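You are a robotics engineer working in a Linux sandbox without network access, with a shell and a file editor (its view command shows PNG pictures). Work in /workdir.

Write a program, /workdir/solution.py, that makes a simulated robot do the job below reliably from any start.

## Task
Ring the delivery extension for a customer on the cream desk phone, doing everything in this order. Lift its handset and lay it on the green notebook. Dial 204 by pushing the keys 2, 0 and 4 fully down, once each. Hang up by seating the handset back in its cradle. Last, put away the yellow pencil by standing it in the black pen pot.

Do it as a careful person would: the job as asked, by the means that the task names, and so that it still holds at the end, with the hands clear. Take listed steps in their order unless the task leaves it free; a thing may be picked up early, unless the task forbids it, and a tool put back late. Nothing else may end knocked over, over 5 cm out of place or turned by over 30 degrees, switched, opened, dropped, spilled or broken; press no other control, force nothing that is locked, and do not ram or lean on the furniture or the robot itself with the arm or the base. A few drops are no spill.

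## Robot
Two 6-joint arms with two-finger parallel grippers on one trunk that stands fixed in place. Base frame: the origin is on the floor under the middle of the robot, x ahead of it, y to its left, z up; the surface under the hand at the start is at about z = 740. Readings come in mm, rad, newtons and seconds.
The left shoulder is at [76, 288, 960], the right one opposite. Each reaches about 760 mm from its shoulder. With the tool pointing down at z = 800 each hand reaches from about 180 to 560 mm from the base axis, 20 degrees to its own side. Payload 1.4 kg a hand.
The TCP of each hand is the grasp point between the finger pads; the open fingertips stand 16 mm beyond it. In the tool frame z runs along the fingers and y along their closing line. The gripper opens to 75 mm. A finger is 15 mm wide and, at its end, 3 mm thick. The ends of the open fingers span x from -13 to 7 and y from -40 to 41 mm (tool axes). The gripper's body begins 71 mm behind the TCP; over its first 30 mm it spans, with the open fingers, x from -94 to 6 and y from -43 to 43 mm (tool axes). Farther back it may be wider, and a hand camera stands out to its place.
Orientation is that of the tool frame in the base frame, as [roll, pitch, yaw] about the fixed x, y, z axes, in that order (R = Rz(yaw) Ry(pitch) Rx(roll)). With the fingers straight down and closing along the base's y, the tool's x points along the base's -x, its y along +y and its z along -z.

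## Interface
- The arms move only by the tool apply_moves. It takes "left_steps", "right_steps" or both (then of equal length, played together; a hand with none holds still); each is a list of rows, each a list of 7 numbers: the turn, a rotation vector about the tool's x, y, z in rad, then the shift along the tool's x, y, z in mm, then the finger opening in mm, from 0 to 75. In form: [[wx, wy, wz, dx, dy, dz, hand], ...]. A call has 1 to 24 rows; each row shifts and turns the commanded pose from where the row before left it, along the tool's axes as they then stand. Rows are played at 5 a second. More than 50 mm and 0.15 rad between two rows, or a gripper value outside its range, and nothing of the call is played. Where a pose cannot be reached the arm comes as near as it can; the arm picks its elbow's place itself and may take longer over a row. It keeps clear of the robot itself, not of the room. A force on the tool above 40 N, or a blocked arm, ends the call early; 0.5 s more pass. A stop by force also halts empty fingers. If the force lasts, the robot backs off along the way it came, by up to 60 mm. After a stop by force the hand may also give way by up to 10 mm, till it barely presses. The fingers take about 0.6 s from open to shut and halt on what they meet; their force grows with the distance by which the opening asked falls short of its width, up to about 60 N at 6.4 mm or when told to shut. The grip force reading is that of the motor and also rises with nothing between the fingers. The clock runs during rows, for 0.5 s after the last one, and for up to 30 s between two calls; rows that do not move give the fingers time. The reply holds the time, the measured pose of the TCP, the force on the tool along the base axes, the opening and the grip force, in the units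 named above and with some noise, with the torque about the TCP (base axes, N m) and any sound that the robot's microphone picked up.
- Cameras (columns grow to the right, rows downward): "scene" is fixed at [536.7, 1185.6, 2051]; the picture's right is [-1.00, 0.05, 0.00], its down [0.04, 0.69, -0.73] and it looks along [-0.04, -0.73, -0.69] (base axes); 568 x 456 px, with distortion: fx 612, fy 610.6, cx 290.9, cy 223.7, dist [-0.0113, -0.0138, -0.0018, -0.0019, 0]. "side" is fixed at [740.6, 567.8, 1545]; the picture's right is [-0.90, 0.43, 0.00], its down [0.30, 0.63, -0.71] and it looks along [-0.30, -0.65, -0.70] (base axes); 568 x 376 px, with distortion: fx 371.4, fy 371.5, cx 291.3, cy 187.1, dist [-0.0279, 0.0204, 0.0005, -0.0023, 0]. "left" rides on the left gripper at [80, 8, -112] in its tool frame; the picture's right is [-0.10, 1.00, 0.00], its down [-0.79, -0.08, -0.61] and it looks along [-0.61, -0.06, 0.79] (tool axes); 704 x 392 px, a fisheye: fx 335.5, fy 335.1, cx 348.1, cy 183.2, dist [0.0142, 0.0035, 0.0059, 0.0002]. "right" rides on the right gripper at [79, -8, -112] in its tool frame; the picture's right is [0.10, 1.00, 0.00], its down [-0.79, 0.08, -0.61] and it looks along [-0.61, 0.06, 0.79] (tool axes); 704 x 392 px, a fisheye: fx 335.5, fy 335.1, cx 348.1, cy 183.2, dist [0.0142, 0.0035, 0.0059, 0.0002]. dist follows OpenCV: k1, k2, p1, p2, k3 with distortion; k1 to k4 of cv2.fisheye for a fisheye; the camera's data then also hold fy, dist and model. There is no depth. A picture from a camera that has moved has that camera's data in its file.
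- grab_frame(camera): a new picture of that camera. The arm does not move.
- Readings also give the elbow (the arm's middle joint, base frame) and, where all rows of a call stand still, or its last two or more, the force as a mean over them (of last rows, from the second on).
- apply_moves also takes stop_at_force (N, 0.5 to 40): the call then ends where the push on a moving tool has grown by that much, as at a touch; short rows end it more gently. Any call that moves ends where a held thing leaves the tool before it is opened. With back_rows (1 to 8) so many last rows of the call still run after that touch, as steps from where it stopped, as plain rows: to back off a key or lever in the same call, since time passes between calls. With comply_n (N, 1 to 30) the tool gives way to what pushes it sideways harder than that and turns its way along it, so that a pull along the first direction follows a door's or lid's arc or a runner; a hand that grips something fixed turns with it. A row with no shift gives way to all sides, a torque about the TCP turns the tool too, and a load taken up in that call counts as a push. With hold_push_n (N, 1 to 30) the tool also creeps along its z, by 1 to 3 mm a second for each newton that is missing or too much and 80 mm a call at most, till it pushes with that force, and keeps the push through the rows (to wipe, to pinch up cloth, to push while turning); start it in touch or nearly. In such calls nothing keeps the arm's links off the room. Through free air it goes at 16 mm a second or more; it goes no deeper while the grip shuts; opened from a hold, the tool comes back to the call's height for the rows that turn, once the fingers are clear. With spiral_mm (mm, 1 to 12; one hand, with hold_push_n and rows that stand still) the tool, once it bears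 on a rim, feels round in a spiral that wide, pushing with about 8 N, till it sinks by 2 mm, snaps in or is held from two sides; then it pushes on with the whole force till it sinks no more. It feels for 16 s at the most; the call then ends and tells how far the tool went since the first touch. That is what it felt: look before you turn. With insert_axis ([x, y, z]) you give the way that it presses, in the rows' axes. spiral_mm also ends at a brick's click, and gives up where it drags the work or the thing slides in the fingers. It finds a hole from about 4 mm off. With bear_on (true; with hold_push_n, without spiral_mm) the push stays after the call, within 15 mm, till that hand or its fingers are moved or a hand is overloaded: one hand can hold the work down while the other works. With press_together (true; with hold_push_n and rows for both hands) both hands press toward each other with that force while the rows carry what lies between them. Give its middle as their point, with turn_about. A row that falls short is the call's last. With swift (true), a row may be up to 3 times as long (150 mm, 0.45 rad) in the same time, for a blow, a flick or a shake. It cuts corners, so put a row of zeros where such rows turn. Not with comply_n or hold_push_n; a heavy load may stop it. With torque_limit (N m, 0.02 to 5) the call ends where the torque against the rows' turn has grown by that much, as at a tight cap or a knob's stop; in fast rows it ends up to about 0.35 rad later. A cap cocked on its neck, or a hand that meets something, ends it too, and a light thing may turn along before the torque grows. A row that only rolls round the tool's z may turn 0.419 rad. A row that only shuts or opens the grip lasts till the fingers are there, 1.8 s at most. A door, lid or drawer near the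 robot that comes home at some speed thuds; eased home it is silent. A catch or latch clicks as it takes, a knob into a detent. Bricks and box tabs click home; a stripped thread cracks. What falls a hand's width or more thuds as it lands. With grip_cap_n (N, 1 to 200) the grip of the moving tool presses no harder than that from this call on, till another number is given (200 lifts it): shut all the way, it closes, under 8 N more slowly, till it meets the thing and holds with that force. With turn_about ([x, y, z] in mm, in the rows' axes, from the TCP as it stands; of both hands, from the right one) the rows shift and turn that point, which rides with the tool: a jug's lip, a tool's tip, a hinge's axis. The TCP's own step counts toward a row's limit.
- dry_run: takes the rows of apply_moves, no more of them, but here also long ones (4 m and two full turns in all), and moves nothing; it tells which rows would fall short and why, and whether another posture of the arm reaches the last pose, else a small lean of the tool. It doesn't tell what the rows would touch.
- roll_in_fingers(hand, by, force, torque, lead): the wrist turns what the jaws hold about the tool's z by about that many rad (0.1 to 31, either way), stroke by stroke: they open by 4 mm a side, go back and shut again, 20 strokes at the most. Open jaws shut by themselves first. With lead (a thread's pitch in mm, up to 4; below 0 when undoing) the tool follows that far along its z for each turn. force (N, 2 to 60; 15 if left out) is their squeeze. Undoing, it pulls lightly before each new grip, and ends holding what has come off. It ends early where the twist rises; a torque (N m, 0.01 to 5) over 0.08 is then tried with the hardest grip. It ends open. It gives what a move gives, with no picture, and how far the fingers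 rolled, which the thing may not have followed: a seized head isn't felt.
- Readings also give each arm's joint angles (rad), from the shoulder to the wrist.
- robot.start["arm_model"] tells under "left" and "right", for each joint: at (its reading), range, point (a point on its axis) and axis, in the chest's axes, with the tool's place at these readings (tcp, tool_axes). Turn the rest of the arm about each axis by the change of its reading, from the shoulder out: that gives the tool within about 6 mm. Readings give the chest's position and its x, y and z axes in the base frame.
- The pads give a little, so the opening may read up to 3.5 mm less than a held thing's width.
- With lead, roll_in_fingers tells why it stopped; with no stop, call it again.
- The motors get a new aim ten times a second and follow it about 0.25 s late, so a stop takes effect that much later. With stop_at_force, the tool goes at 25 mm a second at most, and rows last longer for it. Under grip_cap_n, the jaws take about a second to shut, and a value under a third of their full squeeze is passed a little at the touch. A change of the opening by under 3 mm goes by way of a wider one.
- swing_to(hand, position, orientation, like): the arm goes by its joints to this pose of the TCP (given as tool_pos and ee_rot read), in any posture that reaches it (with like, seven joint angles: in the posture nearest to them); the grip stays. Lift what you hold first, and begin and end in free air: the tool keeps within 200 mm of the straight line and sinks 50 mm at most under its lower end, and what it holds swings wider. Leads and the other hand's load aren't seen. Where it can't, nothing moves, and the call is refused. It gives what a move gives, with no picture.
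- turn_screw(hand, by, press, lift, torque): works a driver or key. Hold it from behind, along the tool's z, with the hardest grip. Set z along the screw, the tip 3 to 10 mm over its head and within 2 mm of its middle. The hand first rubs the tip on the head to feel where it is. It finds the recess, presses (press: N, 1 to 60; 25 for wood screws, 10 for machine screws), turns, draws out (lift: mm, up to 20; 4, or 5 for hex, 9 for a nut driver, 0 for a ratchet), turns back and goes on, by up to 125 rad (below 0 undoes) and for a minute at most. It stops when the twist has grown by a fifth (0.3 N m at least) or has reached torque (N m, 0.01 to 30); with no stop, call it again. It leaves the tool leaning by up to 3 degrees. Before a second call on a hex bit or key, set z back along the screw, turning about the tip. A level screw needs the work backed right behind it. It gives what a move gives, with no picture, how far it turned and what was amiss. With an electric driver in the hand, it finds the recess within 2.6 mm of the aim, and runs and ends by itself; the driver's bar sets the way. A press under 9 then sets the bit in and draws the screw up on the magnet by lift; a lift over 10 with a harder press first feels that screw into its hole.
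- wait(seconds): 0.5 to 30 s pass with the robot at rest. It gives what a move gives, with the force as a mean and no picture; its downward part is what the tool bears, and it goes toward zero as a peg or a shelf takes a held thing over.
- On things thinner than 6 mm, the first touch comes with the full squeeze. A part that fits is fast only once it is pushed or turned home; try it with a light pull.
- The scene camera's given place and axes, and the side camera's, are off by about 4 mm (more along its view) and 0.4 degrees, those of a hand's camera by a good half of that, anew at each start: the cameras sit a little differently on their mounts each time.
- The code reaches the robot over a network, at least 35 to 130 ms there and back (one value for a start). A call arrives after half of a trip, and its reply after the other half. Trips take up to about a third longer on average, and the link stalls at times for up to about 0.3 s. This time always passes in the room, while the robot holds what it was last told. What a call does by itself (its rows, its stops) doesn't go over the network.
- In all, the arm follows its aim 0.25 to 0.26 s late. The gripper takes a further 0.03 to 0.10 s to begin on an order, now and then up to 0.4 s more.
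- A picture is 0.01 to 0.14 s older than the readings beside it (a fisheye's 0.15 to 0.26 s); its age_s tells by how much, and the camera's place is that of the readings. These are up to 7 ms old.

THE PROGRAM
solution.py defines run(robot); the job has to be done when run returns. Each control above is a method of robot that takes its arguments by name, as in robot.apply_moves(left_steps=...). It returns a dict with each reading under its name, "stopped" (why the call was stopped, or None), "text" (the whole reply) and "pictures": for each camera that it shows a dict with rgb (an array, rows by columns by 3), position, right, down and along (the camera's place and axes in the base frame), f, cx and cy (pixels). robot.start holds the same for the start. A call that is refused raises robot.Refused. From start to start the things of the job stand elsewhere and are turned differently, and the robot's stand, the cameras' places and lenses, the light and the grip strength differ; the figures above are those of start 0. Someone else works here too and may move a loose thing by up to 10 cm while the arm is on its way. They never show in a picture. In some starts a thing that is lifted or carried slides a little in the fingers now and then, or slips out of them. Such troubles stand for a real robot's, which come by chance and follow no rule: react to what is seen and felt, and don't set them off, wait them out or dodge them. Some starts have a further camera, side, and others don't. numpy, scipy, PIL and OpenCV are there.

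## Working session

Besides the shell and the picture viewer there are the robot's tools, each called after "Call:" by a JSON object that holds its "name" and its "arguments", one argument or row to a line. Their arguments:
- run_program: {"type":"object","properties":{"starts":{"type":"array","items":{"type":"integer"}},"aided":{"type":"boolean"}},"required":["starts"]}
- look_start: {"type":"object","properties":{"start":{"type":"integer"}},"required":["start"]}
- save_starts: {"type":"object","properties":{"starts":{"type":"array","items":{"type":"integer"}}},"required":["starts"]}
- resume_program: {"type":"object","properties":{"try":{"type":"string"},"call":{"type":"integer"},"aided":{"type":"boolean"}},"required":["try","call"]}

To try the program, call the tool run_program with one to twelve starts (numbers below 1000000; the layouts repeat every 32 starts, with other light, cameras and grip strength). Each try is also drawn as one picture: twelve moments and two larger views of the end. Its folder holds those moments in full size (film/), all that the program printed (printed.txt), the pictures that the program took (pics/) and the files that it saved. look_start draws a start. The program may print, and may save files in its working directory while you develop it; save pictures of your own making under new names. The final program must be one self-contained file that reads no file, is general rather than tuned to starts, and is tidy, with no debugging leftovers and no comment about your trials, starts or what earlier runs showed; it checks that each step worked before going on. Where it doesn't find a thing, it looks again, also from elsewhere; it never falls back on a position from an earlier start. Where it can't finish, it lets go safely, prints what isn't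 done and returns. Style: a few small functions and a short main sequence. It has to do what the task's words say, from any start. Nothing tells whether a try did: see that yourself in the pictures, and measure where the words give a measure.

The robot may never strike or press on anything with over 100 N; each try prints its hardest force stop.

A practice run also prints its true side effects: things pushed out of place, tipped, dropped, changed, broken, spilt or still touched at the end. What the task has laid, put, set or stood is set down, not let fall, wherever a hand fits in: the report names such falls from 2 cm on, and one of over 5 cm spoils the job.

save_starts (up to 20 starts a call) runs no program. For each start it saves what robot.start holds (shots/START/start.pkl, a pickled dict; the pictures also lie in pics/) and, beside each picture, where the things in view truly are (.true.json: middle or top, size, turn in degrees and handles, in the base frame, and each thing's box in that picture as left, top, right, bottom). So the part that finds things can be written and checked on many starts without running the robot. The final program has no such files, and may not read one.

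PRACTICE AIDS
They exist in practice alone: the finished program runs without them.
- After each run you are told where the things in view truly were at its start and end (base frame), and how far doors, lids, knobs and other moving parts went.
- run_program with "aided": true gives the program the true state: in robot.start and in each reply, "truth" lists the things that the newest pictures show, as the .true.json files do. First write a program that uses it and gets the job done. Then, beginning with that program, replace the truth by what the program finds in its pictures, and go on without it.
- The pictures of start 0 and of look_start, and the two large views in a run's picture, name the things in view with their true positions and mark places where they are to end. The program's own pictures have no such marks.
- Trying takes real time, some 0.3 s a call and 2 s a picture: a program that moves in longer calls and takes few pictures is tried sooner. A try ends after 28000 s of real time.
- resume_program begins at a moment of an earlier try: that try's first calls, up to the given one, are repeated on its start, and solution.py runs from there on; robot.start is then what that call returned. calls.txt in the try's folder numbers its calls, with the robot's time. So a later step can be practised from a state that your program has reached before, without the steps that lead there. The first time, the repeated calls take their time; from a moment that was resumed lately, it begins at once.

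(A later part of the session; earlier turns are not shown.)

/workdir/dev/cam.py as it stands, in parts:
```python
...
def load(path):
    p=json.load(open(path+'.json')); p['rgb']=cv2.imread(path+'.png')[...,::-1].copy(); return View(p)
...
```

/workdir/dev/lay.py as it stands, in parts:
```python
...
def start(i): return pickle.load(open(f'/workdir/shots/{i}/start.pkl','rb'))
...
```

```bash
cd /workdir; cat src/c_arm.py src/d_phone.py src/dbg.py
```

```text
# ---------------------------------------------------------------- arms

JOINTS = [0, 1, 3, 4, 5, 6]
TIP = np.array([1.0, 0.0, 16.0])
FINGER = [(x, y, z) for z, xs, thick in [(16, (-5, 7), 3), (-15, (-25, 7), 8), (-45, (-55, 7), 18), (-71, (-94, 7), 24)]
          for x in xs for y in (0, thick)]
BODY = [(x, y, z) for x in (-94, 7) for y in (-45, 45) for z in (-62, -101)]


class Unfinished(Exception):
    """A step that could not be done."""


class Arm:
    """One arm. Its poses are true ones: the readings, corrected by what its camera has seen."""

    def __init__(self, robot, side, readings):
        self.robot, self.side, self.readings = robot, side, readings
        model, chest = robot.start["arm_model"][side], np.array(robot.start["chest position"])
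        self.zero, self.limits, self.axes = (np.array(model[k])[JOINTS] for k in ("at", "range", "axis"))
        self.pivots = np.array(model["point"])[JOINTS] + chest
        self.tool = frame(Rotation.from_matrix(np.transpose(model["tool_axes"])).as_matrix(), model["tcp"] + chest)
        self.mount = inv(self.read_pose()) @ camera_pose(robot.start["pictures"][side])
        self.offsets, self.base, self.sightings = np.zeros(6), np.zeros(3), []
        self.opening = 75.0

    def reading(self, name):
        return np.array(self.readings[f"{self.side}_{name}"])

    def read_pose(self):
        return frame(Rotation.from_euler("xyz", self.reading("ee_rot")).as_matrix(), self.reading("tool_pos"))

    def joints(self):
        return self.reading("joint angles")[JOINTS]

    def chain(self, q):
        """The tool's pose, and each joint's pivot and axis, at the joint angles q."""
        T, pivots, axes = np.eye(4), [], []
        for pivot, axis, R in zip(self.pivots, self.axes, rotation(self.axes * (q - self.zero)[:, None])):
            pivots.append(apply(T, pivot))
            axes.append(T[:3, :3] @ axis)
            T = T @ frame(R, pivot - R @ pivot)
        return T @ self.tool, np.array(pivots), np.array(axes)

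    def true_pose(self, q):
        return shift(self.base) @ self.chain(q + self.offsets)[0]

    def pose(self):
        q = self.joints()
        return self.true_pose(q) @ inv(self.chain(q)[0]) @ self.read_pose()

    def solve(self, goal, q=None):
        """The joint readings that come nearest to a true pose, and by how much they miss it."""
        q = self.joints() if q is None else q
        low, high = self.limits.T + [[0.02, 0.02, 0.3, 0.02, 0.1, 0.02]] * np.array([[1], [-1]])
        for _ in range(40):
            T, pivots, axes = self.chain(q + self.offsets)
            miss = np.r_[goal[:3, 3] - self.base - T[:3, 3], 200 * rotvec(goal[:3, :3] @ T[:3, :3].T)]
            if norm(miss) < 0.02:
                break
            jacobian = np.vstack([np.cross(axes, T[:3, 3] - pivots).T, 200 * axes.T])
            pull = jacobian.T @ miss
            jacobian[:, (q <= low) & (pull < 0) | (q >= high) & (pull > 0)] = 0
            step = np.linalg.solve(jacobian.T @ jacobian + 50 * np.eye(6), jacobian.T @ miss)
            q = np.clip(q + step * min(1, 0.4 / (abs(step).max() + 1e-9)), low, high)
            if abs(step).max() < 1e-5:
                break
        return q, norm(miss)

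    def play(self, rows, **options):
        rows = [[*map(float, row), float(self.opening)] for row in rows]
        reply = self.robot.apply_moves(**{f"{self.side}_steps": rows}, **options)
        self.readings.update(reply)
        return reply["stopped"]

    def rows_to(self, goal, step):
        """Rows that lead along a straight line to a true pose."""
        start, q = self.pose(), self.joints()
        distance, angle = gap(start, goal)
        count = int(max(distance / step, angle / step * 6)) + 1
        q = self.solve(start, q)[0]
        rows, last = [], self.chain(q)[0]
        for i in range(count):
            q = self.solve(between(start, goal, (i + 1) / count), q)[0]
            pose = self.chain(q)[0]
            distance, angle = gap(last, pose)
            parts = int(max(distance / 48, angle / 8.3)) + 1
            for j in range(parts):
                d = inv(between(last, pose, j / parts)) @ between(last, pose, (j + 1) / parts)
                rows.append(np.r_[rotvec(d[:3, :3]), d[:3, 3]])
            last = pose
        return rows

    def move(self, goal, step=35, **options):
        """Goes straight to a true pose, `step` mm a row. Returns why it was stopped, if it was."""
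        rows = self.rows_to(goal, step)
        for i in range(0, len(rows), 24):
            stopped = self.play(rows[i:i + 24], **options)
            if stopped:
                return stopped
        return None

    def settle(self, goal, within=1.0, step=35):
        """Moves to a pose and makes up for sag and friction."""
        for _ in range(5):
            stopped = self.move(goal, step)
            distance, angle = gap(self.pose(), goal)
            if stopped or max(distance, 2 * angle) < within:
                break
        return stopped

    def grip(self, opening, **options):
        self.opening = opening
        self.play(np.zeros((3, 6)), **options)
        return float(self.reading("opening"))

    def look(self):
        """A picture from the hand at rest, with the gripper masked out."""
        self.readings.update(self.robot.wait(seconds=0.5))
        tool = self.pose()
        view = View(self.robot.grab_frame(camera=self.side)["pictures"][self.side], tool @ self.mount)
        half = self.reading("opening") / 2
        for side in (1, -1):
            for i in range(0, len(FINGER) - 4, 4):
                view.hide((np.array(FINGER[i:i + 8]) + [0, half, 0]) * [1, side, 1], tool)
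        view.hidden[int(view.project(np.array([7.0, 0, -58]), tool)[1]):] = 1
        return view

    def calibrate(self, true_pose):
        """Takes in where the tool truly is now, and fits the joints' offsets to all such sightings."""
        q = self.joints()
        self.sightings.append((q, true_pose @ inv(self.read_pose()) @ self.chain(q)[0]))
        upright = self.solve(hand_pose(self.pivots[0] + [340, 0, -35], 0, 90), self.zero)[0]
        spread = np.r_[np.radians([1, 1, 1, 5, 2, 2]), 30, 30, 30]

        def misses(x):
            self.offsets, self.base = np.split(x * spread, [6])
            out = [x, (self.true_pose(upright) - self.chain(upright)[0])[:3, 3] / 6]
            for q, seen in self.sightings[-12:]:
                T = self.true_pose(q)
                out += [np.degrees(rotvec(seen[:3, :3] @ T[:3, :3].T)) / [0.6, 0.6, 1.5], (seen - T)[:3, 3] / [7, 7, 3]]
            return np.concatenate(out)

        misses(least_squares(misses, np.r_[self.offsets, self.base] / spread, loss="soft_l1", f_scale=2).x)


# ---------------------------------------------------------------- the phone
# Its frame sits on top of the 5 key: x to the right, y up the face, z out of it.

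SLOPE = 50
KEYS = {name: (21.0 * (i % 3 - 1), 18.5 * (1 - i // 3)) for i, name in enumerate("123456789*0#")}
DARK_PATCHES = ([(x, y, 7.7, 5.8, 0, 1.4) for x, y in KEYS.values()]
                + [(x, y, 10.9, 6.2, 0, 1.4) for x, y in [(-52.2, 18.5), (-52.2, -9.5), (55.1, 18.5), (55.1, -9.5), (55.1, -37)]]
                + [(1.9, 106.9, 55.4, 32.3, 2.1, 0)])  # keys and display: middle, half size, top, height
BEZEL = 57.2


def phone_pose(x, y, yaw):
    return shift(x, y, DESK + 70) @ turn("z", yaw - 90) @ turn("x", SLOPE)


def face_outline(eye):
    points, normals = [(x, BEZEL, -2.2) for x in np.linspace(-60, 65, 16)], [(0, -1, 0)] * 16
    for x, y, a, b, top, height in DARK_PATCHES:
        for nx, ny in [(1, 0), (-1, 0), (0, 1), (0, -1)]:
            z = top - height * (nx * (eye[0] - x) + ny * (eye[1] - y) > 0)
            for t in np.linspace(-0.6, 0.6, 3) if height else np.linspace(-0.92, 0.92, 14):
                points.append((x + a * (nx + t * abs(ny)), y + b * (ny + t * abs(nx)), z))
                normals.append((nx, ny, 0))
    return np.array(points), np.array(normals), np.cross(normals, [0, 0, 1])


def face_brightness(x, y):
    shade = np.where(y > BEZEL, 0.3, 1.0)
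    for cx, cy, a, b, _, height in DARK_PATCHES:
        shade -= (0.7 if height else 0.3) * np.clip((a - abs(x - cx)) / 3 + 0.5, 0, 1) * np.clip((b - abs(y - cy)) / 3 + 0.5, 0, 1)
    return shade


def fine_pattern(image):
    """An image less most of its local mean, and zero where it is unseen."""
    seen = np.isfinite(image)
    mean = ndimage.gaussian_filter(np.nan_to_num(image), 4) / (ndimage.gaussian_filter(1.0 * seen, 4) + 1e-6)
    return np.float32(np.nan_to_num(image - mean))


def match_face(view, guess, span=50):
    """The pose near `guess` at which the picture looks most like the phone's face."""
    x, y = np.meshgrid(np.arange(-66.0 - span, 68 + span, 2), np.arange(-48.0 - span, 150 + span, 2))
    inner = (slice(span // 2, -span // 2),) * 2
    pattern = fine_pattern(face_brightness(x[inner], y[inner]))
    image, trials = cv2.GaussianBlur(view.light, (0, 0), 1.2), []
    for roll, depth in product((-5, 0, 5), range(-40, 41, 10)):
        T = guess @ turn("z", roll) @ shift(0, 0, depth)
        flat = fine_pattern(view.read(image, view.project(np.dstack([x, y, 0 * x]), T)))
        _, score, _, (i, j) = cv2.minMaxLoc(cv2.matchTemplate(flat, pattern, cv2.TM_CCOEFF_NORMED))
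        trials.append((score, T @ shift(2 * i - span, 2 * j - span, 0)))
    return max(trials, key=lambda trial: trial[0])[1]


def track_phone(view, guess):
    """The phone's pose in a close view, or None."""
    for wide in (False, True):
        T = match_face(view, guess) if wide else guess
        T, agree, seen = fit_edges(view, view.light, T, face_outline, (4, 4, 3, 2, 1.5), (8, 8, 8, 20, 20, 20))
        DEBUG('track', wide, agree, seen)
        if agree >= max(60, 0.75 * seen):
            return T
    return None


import pickle
np.set_printoptions(precision=1, suppress=True, linewidth=170)
LOG=[]
def DEBUG(*a): print(*a)
class Spy:
    def __init__(s,r): s.r=r; s.start=r.start; s.Refused=r.Refused
    def __getattr__(s,n):
        def f(**k):
            out=getattr(s.r,n)(**k)
            LOG.append((n,k,out))
            extra=[x for x in out['text'].split('\n') if not x.startswith(('time','left_','right_','chest','taken')) and 'joints allow' not in x]
            if extra or out['stopped']: print('  !',out.get('time'),out['stopped'],extra)
            return out
        return f
def thing(r,n): 
    t=[x for x in r['truth'] if x['name']==n]
    return t[0] if t else None
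def save(): pickle.dump(LOG,open('log.pkl','wb'))
```

```bash
cd /workdir; cat dev/ex3.py dev/lay.py dev/load.py dev/grid.py
```

```text
def run(robot):
  robot=Spy(robot)
  try:
    rd=dict(robot.start); L,R=Arm(robot,'left',rd),Arm(robot,'right',rd)
    h=thing(rd,'coaching phone handset'); yaw=h['yaw']+90
    c=apply(shift(h['centre'])@turn('z',yaw),[-17.6,-103,0]); PH=phone_pose(c[0],c[1],yaw)
    nb=np.array(thing(rd,'notebook')['centre'])
    def see(A,P,cal=True):
        v=A.look(); T=track_phone(v,P)
        if T is None: print('lost'); return P
        M=inv(A.pose())@T
        if cal: A.calibrate(PH@inv(M))
        T=A.pose()@M; print(A.side,'cal',np.degrees(A.offsets),A.base,'phone res',(T-PH)[:3,3],gap(T,PH)[1]); return T
    def rel(A,P): 
        E=inv(P)@A.pose(); return apply(E,TIP)
    R.move(shift(0,0,120)@R.pose())
    down=turn('z',-90)@turn('x',180)
    P=PH
    L.settle(PH@shift(-50,60,130)@down@turn('y',-5),3); P=see(L,P)
    G=shift(-103,46,24)@down@turn('y',-15)
    for back in [70,40]:
        L.settle(P@G@shift(0,0,-back)); P=see(L,P)
    for back in [20,0]:
        L.settle(P@G@shift(0,0,-back)); print('tip',rel(L,P))
    see(L,P,False)
    print('grip',L.grip(0),rd['left_grip_force'],rd['left_wrist_force'],rel(L,P)); see(L,P,False)
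    hold=inv(L.pose())@P@shift(-103,46.5,-3.4)
    for up in [10,30,70]:
        L.move(P@shift(0,3,up)@G,10); print('lift',rel(L,P),rd['left_wrist_force']); L.settle(P@shift(0,3,up)@G,2,10)
        see(L,P,False); print(thing(rd,'coaching phone handset'))
    robot.grab_frame(camera='side')
    N=shift(nb[0],nb[1],753)@turn('z',yaw-90)
    L.settle(shift(0,0,60)@N@inv(hold),2,25); L.look(); robot.grab_frame(camera='side')
    L.settle(shift(0,0,15)@N@inv(hold),2,25)
    for i in range(10):
        L.play([np.r_[0,0,0,L.pose()[:3,:3].T@[0,0,-3]],np.zeros(6),np.zeros(6)])
        print('down',(L.pose()@hold)[:3,3],rd['left_mean force'],rd['left_torque'])
    L.look(); L.grip(75); L.look()
    for back in [50,100]:
        L.settle(N@inv(hold)@shift(0,0,-back),3); L.look(); print(thing(rd,'coaching phone handset'))
    L.settle(hand_pose([300,330,1000],0,75),5)
    R.grip(0); P=PH; K=turn('x',180)
    K=down@turn('z',90)
    R.settle(PH@shift(0,10,110)@K,3); P=see(R,P)
    for key,mode in [('2',0),('0',1),('4',2)]:
        def at(h): return P@shift(*KEYS[key],h)@K@shift(-TIP)
        for hh in [35,12]:
            R.settle(at(hh)); P=see(R,P)
        R.settle(at(6)); print('key',key,rel(R,P),rd['right_wrist_force'])
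        if mode==0:
            for i in range(11):
                R.play([[0,0,0,0,0,2],np.zeros(6),np.zeros(6)]); print(' push',rel(R,P),P[:3,:3].T@rd['right_mean force'])
        elif mode==1:
            R.play([[0,0,0,0,0,2]]*14,stop_at_force=8); print(' push',rel(R,P),P[:3,:3].T@rd['right_wrist_force'])
        else:
            R.play([np.zeros(6)]*8,hold_push_n=5); print(' push',rel(R,P),P[:3,:3].T@rd['right_wrist_force'])
        see(R,P,False); print([ (t['name'],t['now']) for t in rd['truth'] if 'now' in t])
        R.move(at(30),10); print('back',rel(R,P))
    R.settle(PH@shift(-50,40,110)@K,3); P=see(R,P)
  finally: save()
import pickle, json, glob, numpy as np
def truth(i):
    T={}
    for f in glob.glob(f'/workdir/shots/{i}/pics/*.true.json'):
        for t in json.load(open(f))['things']:
            T.setdefault(t['name'],t)
    return T
def start(i): return pickle.load(open(f'/workdir/shots/{i}/start.pkl','rb'))
if __name__=='__main__':
  for i in range(40):
    T=truth(i); s=start(i)
    def g(n): 
        t=T.get(n); 
        return None if t is None else (t.get('centre',t.get('top')), t.get('yaw'), t.get('tilt'))
    print(i, list(s['pictures']), s['left_tool_pos'], s['right_tool_pos'], s['chest position'])
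    for n in ['coaching phone handset','coaching phone cradle','coaching phone two key','coaching phone zero key','notebook','pencil','pen pot','mug']:
        print('   ',n,g(n), T.get(n,{}).get('size'))
    print('    others', [n for n in T if 'phone' not in n])
import pickle,sys
exec(''.join(open(f'/workdir/src/{n}.py').read() for n in ['0_head','a_geom','b_view','c_arm','d_phone','dbg']))
from lay import start, truth
class Rb:
    def __init__(s,i): s.start=start(i) if isinstance(i,int) else i
def log(run): return pickle.load(open(f'/workdir/runs/{run}/log.pkl','rb'))
import sys, cv2, numpy as np
def grid(ims,cols,scale=1.0,labels=None):
    h=max(i.shape[0] for i in ims); w=max(i.shape[1] for i in ims)
    rows=(len(ims)+cols-1)//cols
    G=np.zeros((rows*h,cols*w,3),np.uint8)
    for k,i in enumerate(ims):
        if i.ndim==2: i=np.dstack([i]*3)
        i=np.ascontiguousarray(i).copy()
        if labels: cv2.putText(i,str(labels[k]),(4,18),0,0.6,(0,0,255),2)
        G[k//cols*h:k//cols*h+i.shape[0],k%cols*w:k%cols*w+i.shape[1]]=i
    return cv2.resize(G,None,fx=scale,fy=scale,interpolation=cv2.INTER_AREA if scale<1 else cv2.INTER_CUBIC)
if __name__=='__main__':
    cols=int(sys.argv[1]); sc=float(sys.argv[2]); fs=sys.argv[3:]
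    cv2.imwrite('/workdir/dev/g.png',grid([cv2.imread(f) for f in fs],cols,sc,[f.split('/')[-1][:-4] for f in fs]))
```

```bash
cd /workdir; python3 dev/grid.py 4 0.8 $(for i in 0 1 2 3 4 5 6 7 8 9 10 11; do ls shots/$i/pics/*scene.png; done); cat shots/0/pics/*scene.true.json | head -c 3500
```

```text
{"time_s": 0.0, "things": [{"name": "coaching phone handset", "centre": [681.0, 89.0, 856.0], "size": [48.0, 196.0, 39.0], "yaw": -90.0, "tilt": 50, "foot_top_z": [768.0, 943.0], "box": [181, 242, 239, 291]}, {"name": "notebook", "centre": [371.0, 176.0, 746.0], "size": [155.0, 210.0, 13.0], "yaw": 111.0, "tilt": 0, "foot_top_z": [740.0, 753.0], "box": [285, 281, 379, 349]}, {"name": "coaching phone two key", "centre": [676.0, -14.0, 823.0], "handles": [[675.0, -14.0, 824.0]], "moves": "slides", "axis": [0.77, 0.0, -0.64], "now": 0.0, "shut_open": [0.0, 2.0]}, {"name": "coaching phone zero key", "centre": [641.0, -14.0, 780.0], "handles": [[640.0, -14.0, 781.0]], "moves": "slides", "axis": [0.77, 0.0, -0.64], "now": 0.0, "shut_open": [0.0, 2.0]}, {"name": "coaching phone four key", "centre": [665.0, 7.0, 809.0], "handles": [[663.0, 7.0, 810.0]], "moves": "slides", "axis": [0.77, 0.0, -0.64], "now": 0.0, "shut_open": [0.0, 2.0]}, {"name": "coaching phone cradle", "top": [696.0, 89.0, 844.0], "size": [56.0, 200.0], "yaw": -90.0}, {"name": "pencil", "centre": [350.0, -91.0, 743.0], "size": [8.0, 7.0, 182.0], "yaw": -180.0, "tilt": 90, "foot_top_z": [740.0, 747.0], "box": [324, 221, 332, 265]}, {"name": "pen pot", "centre": [400.0, -248.0, 787.0], "size": [78.0, 78.0, 95.0], "yaw": 180.0, "tilt": 0, "foot_top_z": [740.0, 835.0], "box": [294, 178, 322, 217]}, {"name": "ballpoint", "centre": [412.0, -270.0, 805.0], "size": [8.0, 8.0, 140.0], "yaw": -90.0, "tilt": 32, "foot_top_z":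 [744.0, 866.0], "box": [291, 175, 308, 194]}, {"name": "ballpoint", "centre": [412.0, -226.0, 805.0], "size": [8.0, 8.0, 140.0], "yaw": -90.0, "tilt": 32, "foot_top_z": [744.0, 866.0], "box": [292, 184, 302, 195]}, {"name": "sponge", "centre": [560.0, -310.0, 756.0], "corners": [[520.0, -346.0, 743.0], [609.0, -333.0, 743.0], [600.0, -274.0, 757.0], [511.0, -287.0, 769.0]], "top_z": 772.0, "box": [241, 183, 273, 203]}, {"name": "mug", "centre": [590.0, -170.0, 787.0], "size": [116.0, 78.0, 95.0], "yaw": 20.0, "tilt": 0, "foot_top_z": [740.0, 835.0], "handles": [[640.0, -152.0, 795.0]], "box": [229, 195, 266, 234]}, {"name": "ticket card", "centre": [570.0, -480.0, 740.0], "size": [127.0, 76.0, 0.0], "yaw": -87.0, "tilt": 0, "foot_top_z": [740.0, 740.0], "box": [241, 154, 265, 178]}, {"name": "ink pad", "centre": [714.0, -320.0, 748.0], "size": [110.0, 72.0, 16.0], "yaw": -90.0, "tilt": 0, "foot_top_z": [740.0, 756.0], "box": [198, 183, 221, 209]}, {"name": "coaching phone speaker key", "centre": [641.0, -69.0, 780.0], "handles": [[640.0, -69.0, 781.0]], "moves": "slides", "axis": [0.77, 0.0, -0.64], "now": 0.0, "shut_open": [0.0, 2.0]}, {"name": "coaching phone mute key", "centre": [658.0, -69.0, 801.0], "handles": [[657.0, -69.0, 802.0]], "moves": "slides", "axis": [0.77, 0.0, -0.64], "now": 0.0, "shut_open": [0.0, 2.0], "box": [222, 234, 225, 242]}]}
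```

View /workdir/dev/g.png

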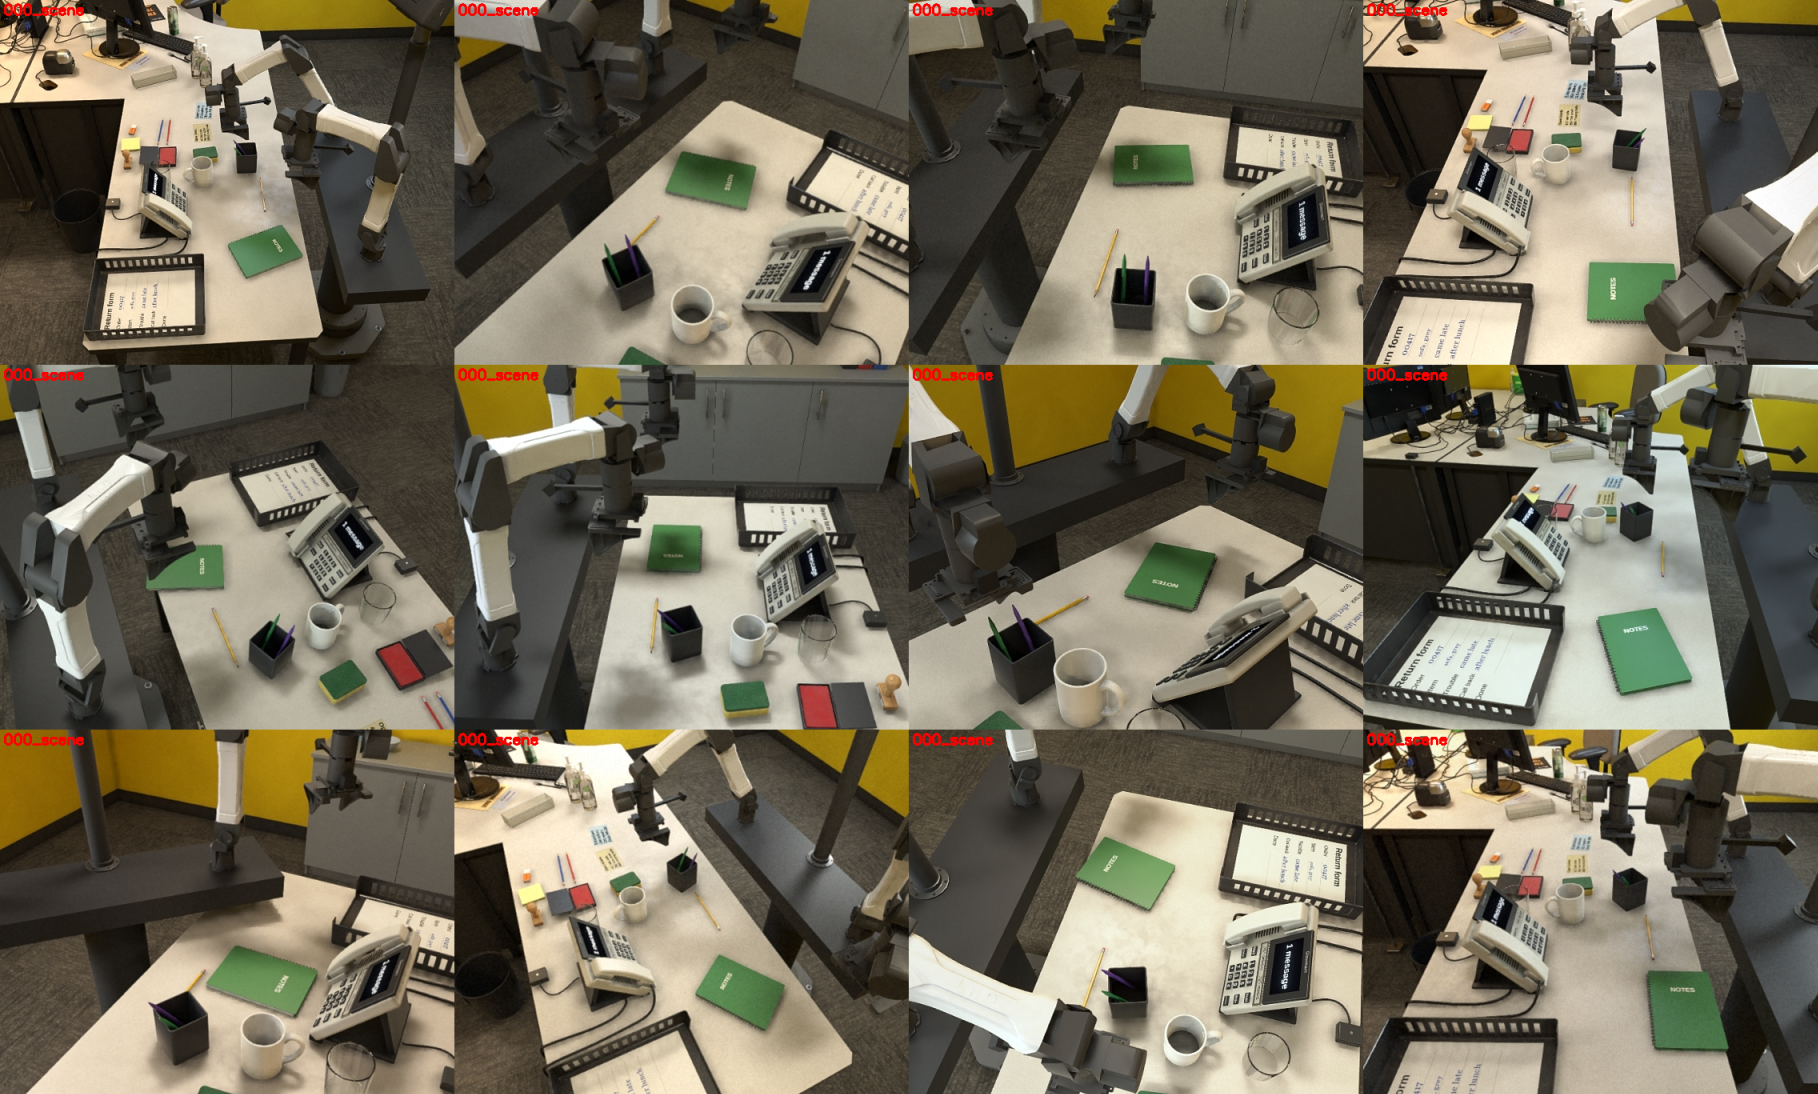

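```bash
cd /workdir; python3 dev/grid.py 4 0.8 $(for i in 0 1 2 3 4 5 6 7 8 9 10 11; do ls shots/$i/pics/*side.png; done); cp dev/g.png dev/g1.png; python3 dev/grid.py 3 0.85 runs/005_start0/pics/*left*.png; ls runs/005_start0/pics/*.png
```

```text
runs/005_start0/pics/000_left.png
runs/005_start0/pics/000_right.png
runs/005_start0/pics/000_scene.png
runs/005_start0/pics/000_side.png
runs/005_start0/pics/006_left.png
runs/005_start0/pics/010_left.png
runs/005_start0/pics/018_left.png
runs/005_start0/pics/026_left.png
runs/005_start0/pics/030_left.png
runs/005_start0/pics/039_left.png
runs/005_start0/pics/045_left.png
runs/005_start0/pics/052_left.png
runs/005_start0/pics/053_side.png
runs/005_start0/pics/061_left.png
runs/005_start0/pics/062_side.png
runs/005_start0/pics/079_left.png
runs/005_start0/pics/082_left.png
runs/005_start0/pics/087_left.png
runs/005_start0/pics/090_left.png
runs/005_start0/pics/098_right.png
runs/005_start0/pics/106_right.png
runs/005_start0/pics/114_right.png
runs/005_start0/pics/135_right.png
runs/005_start0/pics/140_right.png
runs/005_start0/pics/148_right.png
runs/005_start0/pics/157_right.png
runs/005_start0/pics/166_right.png
runs/005_start0/pics/173_right.png
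runs/005_start0/pics/182_right.png
runs/005_start0/pics/191_right.png
```

View /workdir/dev/g1.png

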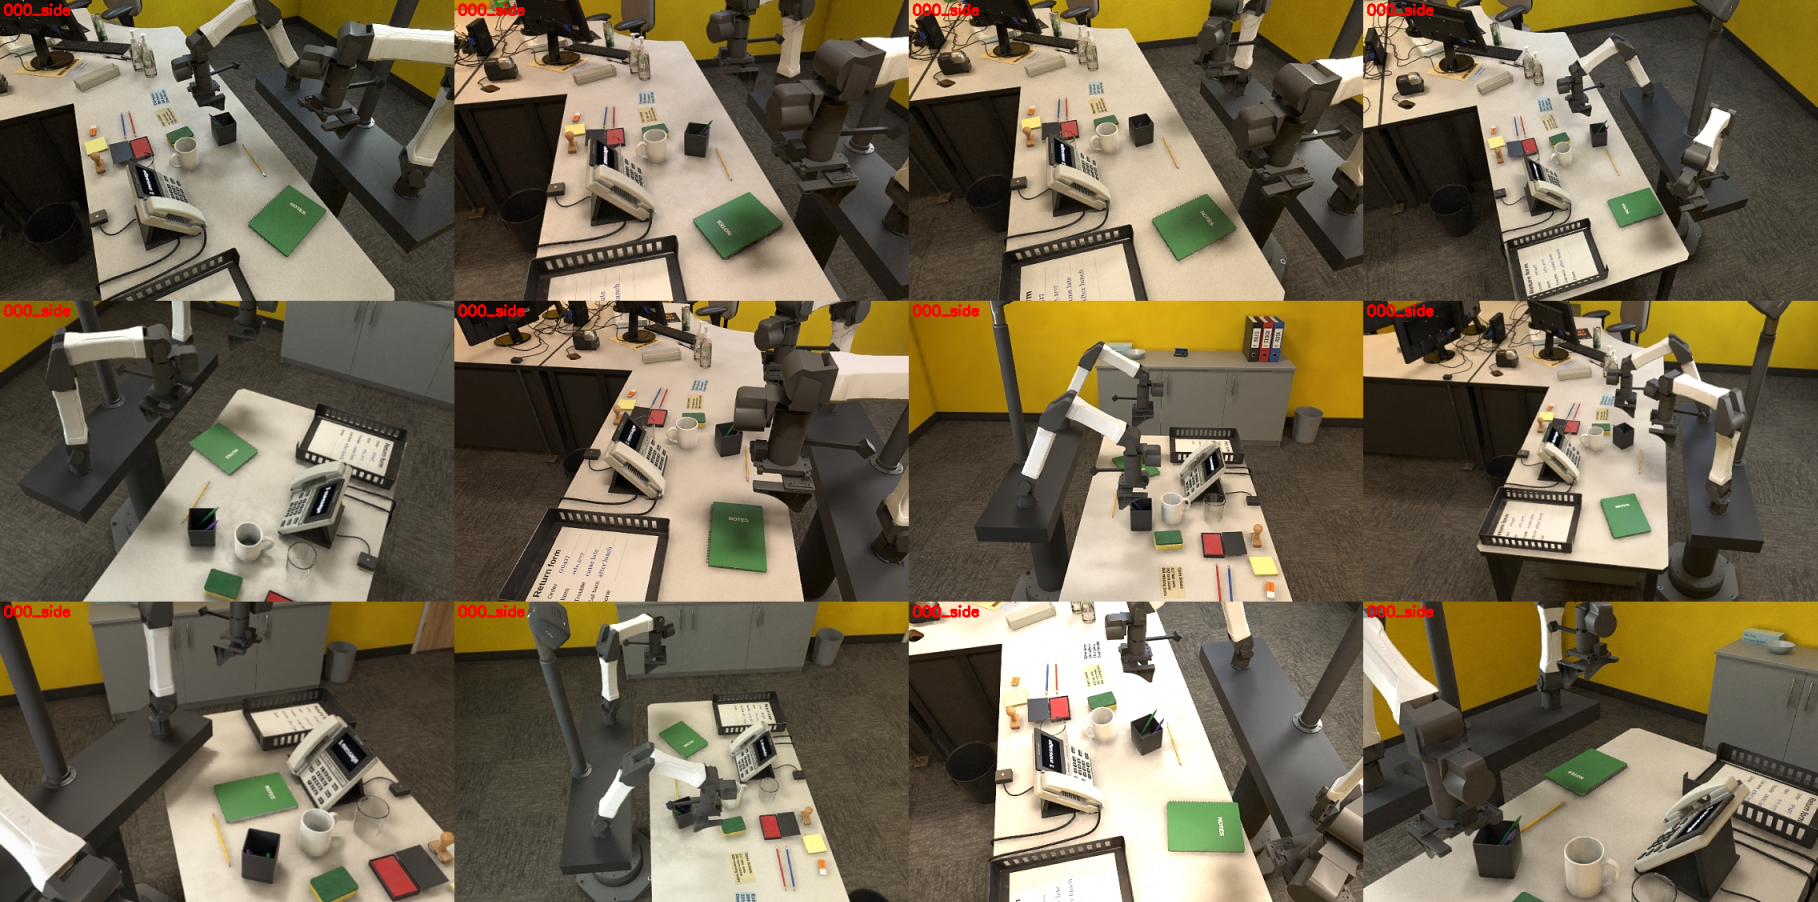

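View /workdir/dev/g.png

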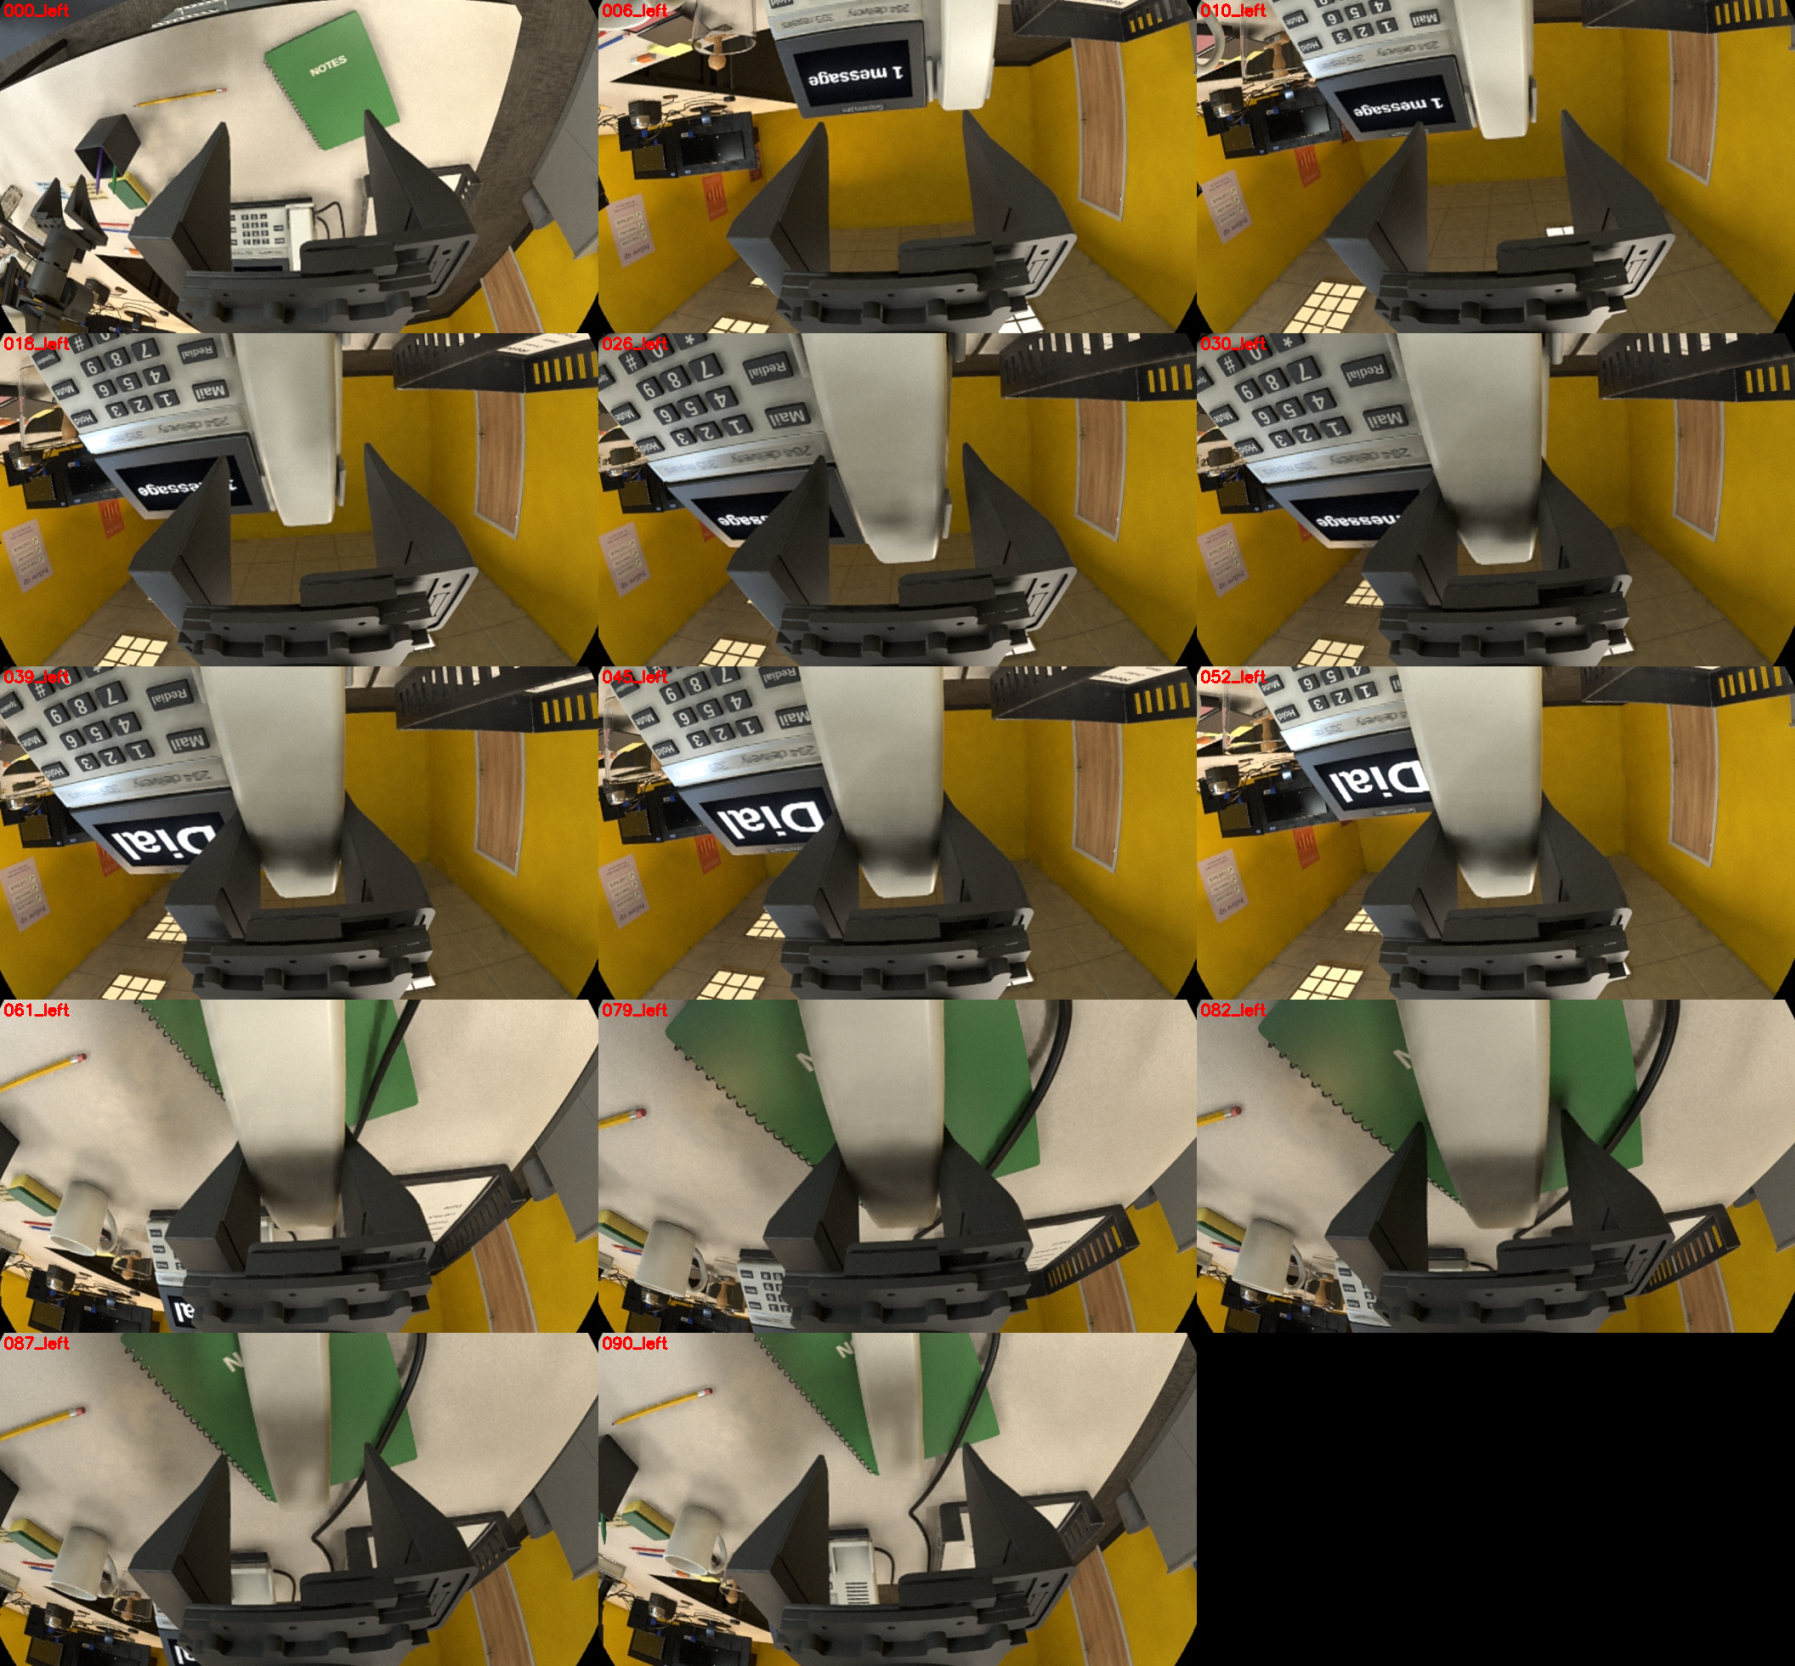

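```bash
cd /workdir; cat dev/ex4.py; head -c 3800 runs/006_start1/printed.txt; python3 - <<'E'
import pickle,numpy as np
s=pickle.load(open('shots/0/start.pkl','rb'))
m=s['arm_model']['left']
for k in m: print(k,np.round(m[k],2).tolist())
E
```

```text
def run(robot):
  robot=Spy(robot)
  try:
    rd=dict(robot.start); L,R=Arm(robot,'left',rd),Arm(robot,'right',rd)
    out=[]
    for A in (L,R):
      s=1 if A is L else -1
      A.move(shift(0,0,1030-A.pose()[2,3])@A.pose())
      for goal in [hand_pose([640,s*150,1040],0,20),hand_pose([380,s*250,930],0,75)]:
        A.move(goal); rec=[]; c=np.zeros(6)
        for sg in [1]*6+[-1]*12+[1]*12:
            q=A.joints(); dq=sg*0.006*np.array([1,1,-1,1,1,1]); d=inv(A.chain(q)[0])@A.chain(q+dq)[0]
            A.play([np.r_[rotvec(d[:3,:3]),d[:3,3]]]); c=c+dq
            q=A.joints(); T,P,ax=A.chain(q); Jm=np.vstack([np.cross(ax,T[:3,3]-P).T/1000,ax.T])
            rec.append(np.r_[c,q,Jm.T@np.r_[A.reading('wrist_force'),A.reading('torque')]])
        out.append(np.array(rec))
    pickle.dump(out,open('fr.pkl','wb'))
  finally: pass
at [0.64, 0.04, 0.0, 1.57, 1.53, 1.58, 0.64]
range [[-2.58, 3.02], [-1.54, 2.06], [0.0, 0.0], [0.03, 3.05], [-1.54, 1.54], [0.03, 3.11], [-2.06, 2.06]]
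point [[60.0, 300.0, -40.9], [76.0, 288.0, 0.0], [76.0, 288.0, 0.0], [85.1, 281.1, 263.8], [282.9, 132.6, 313.3], [314.2, 109.1, 239.1], [282.6, 133.2, 204.0]]
axis [[0.0, 0.0, -1.0], [0.6, 0.8, 0.0], [0.0, 0.0, 0.0], [0.6, 0.8, 0.0], [0.6, 0.8, 0.0], [0.8, -0.6, -0.01], [-0.0, -0.01, 1.0]]Traceback (most recent call last):
  File "<stdin>", line 4, in <module>
    return _wrapfunc(a, 'round', decimals=decimals, out=out)
    return _wrapit(obj, method, *args, **kwds)
    result = getattr(arr, method)(*args, **kwds)
numpy._core._exceptions._UFuncOutputCastingError: Cannot cast ufunc 'multiply' output from dtype('float64') to dtype('bool') with casting rule 'same_kind'
```

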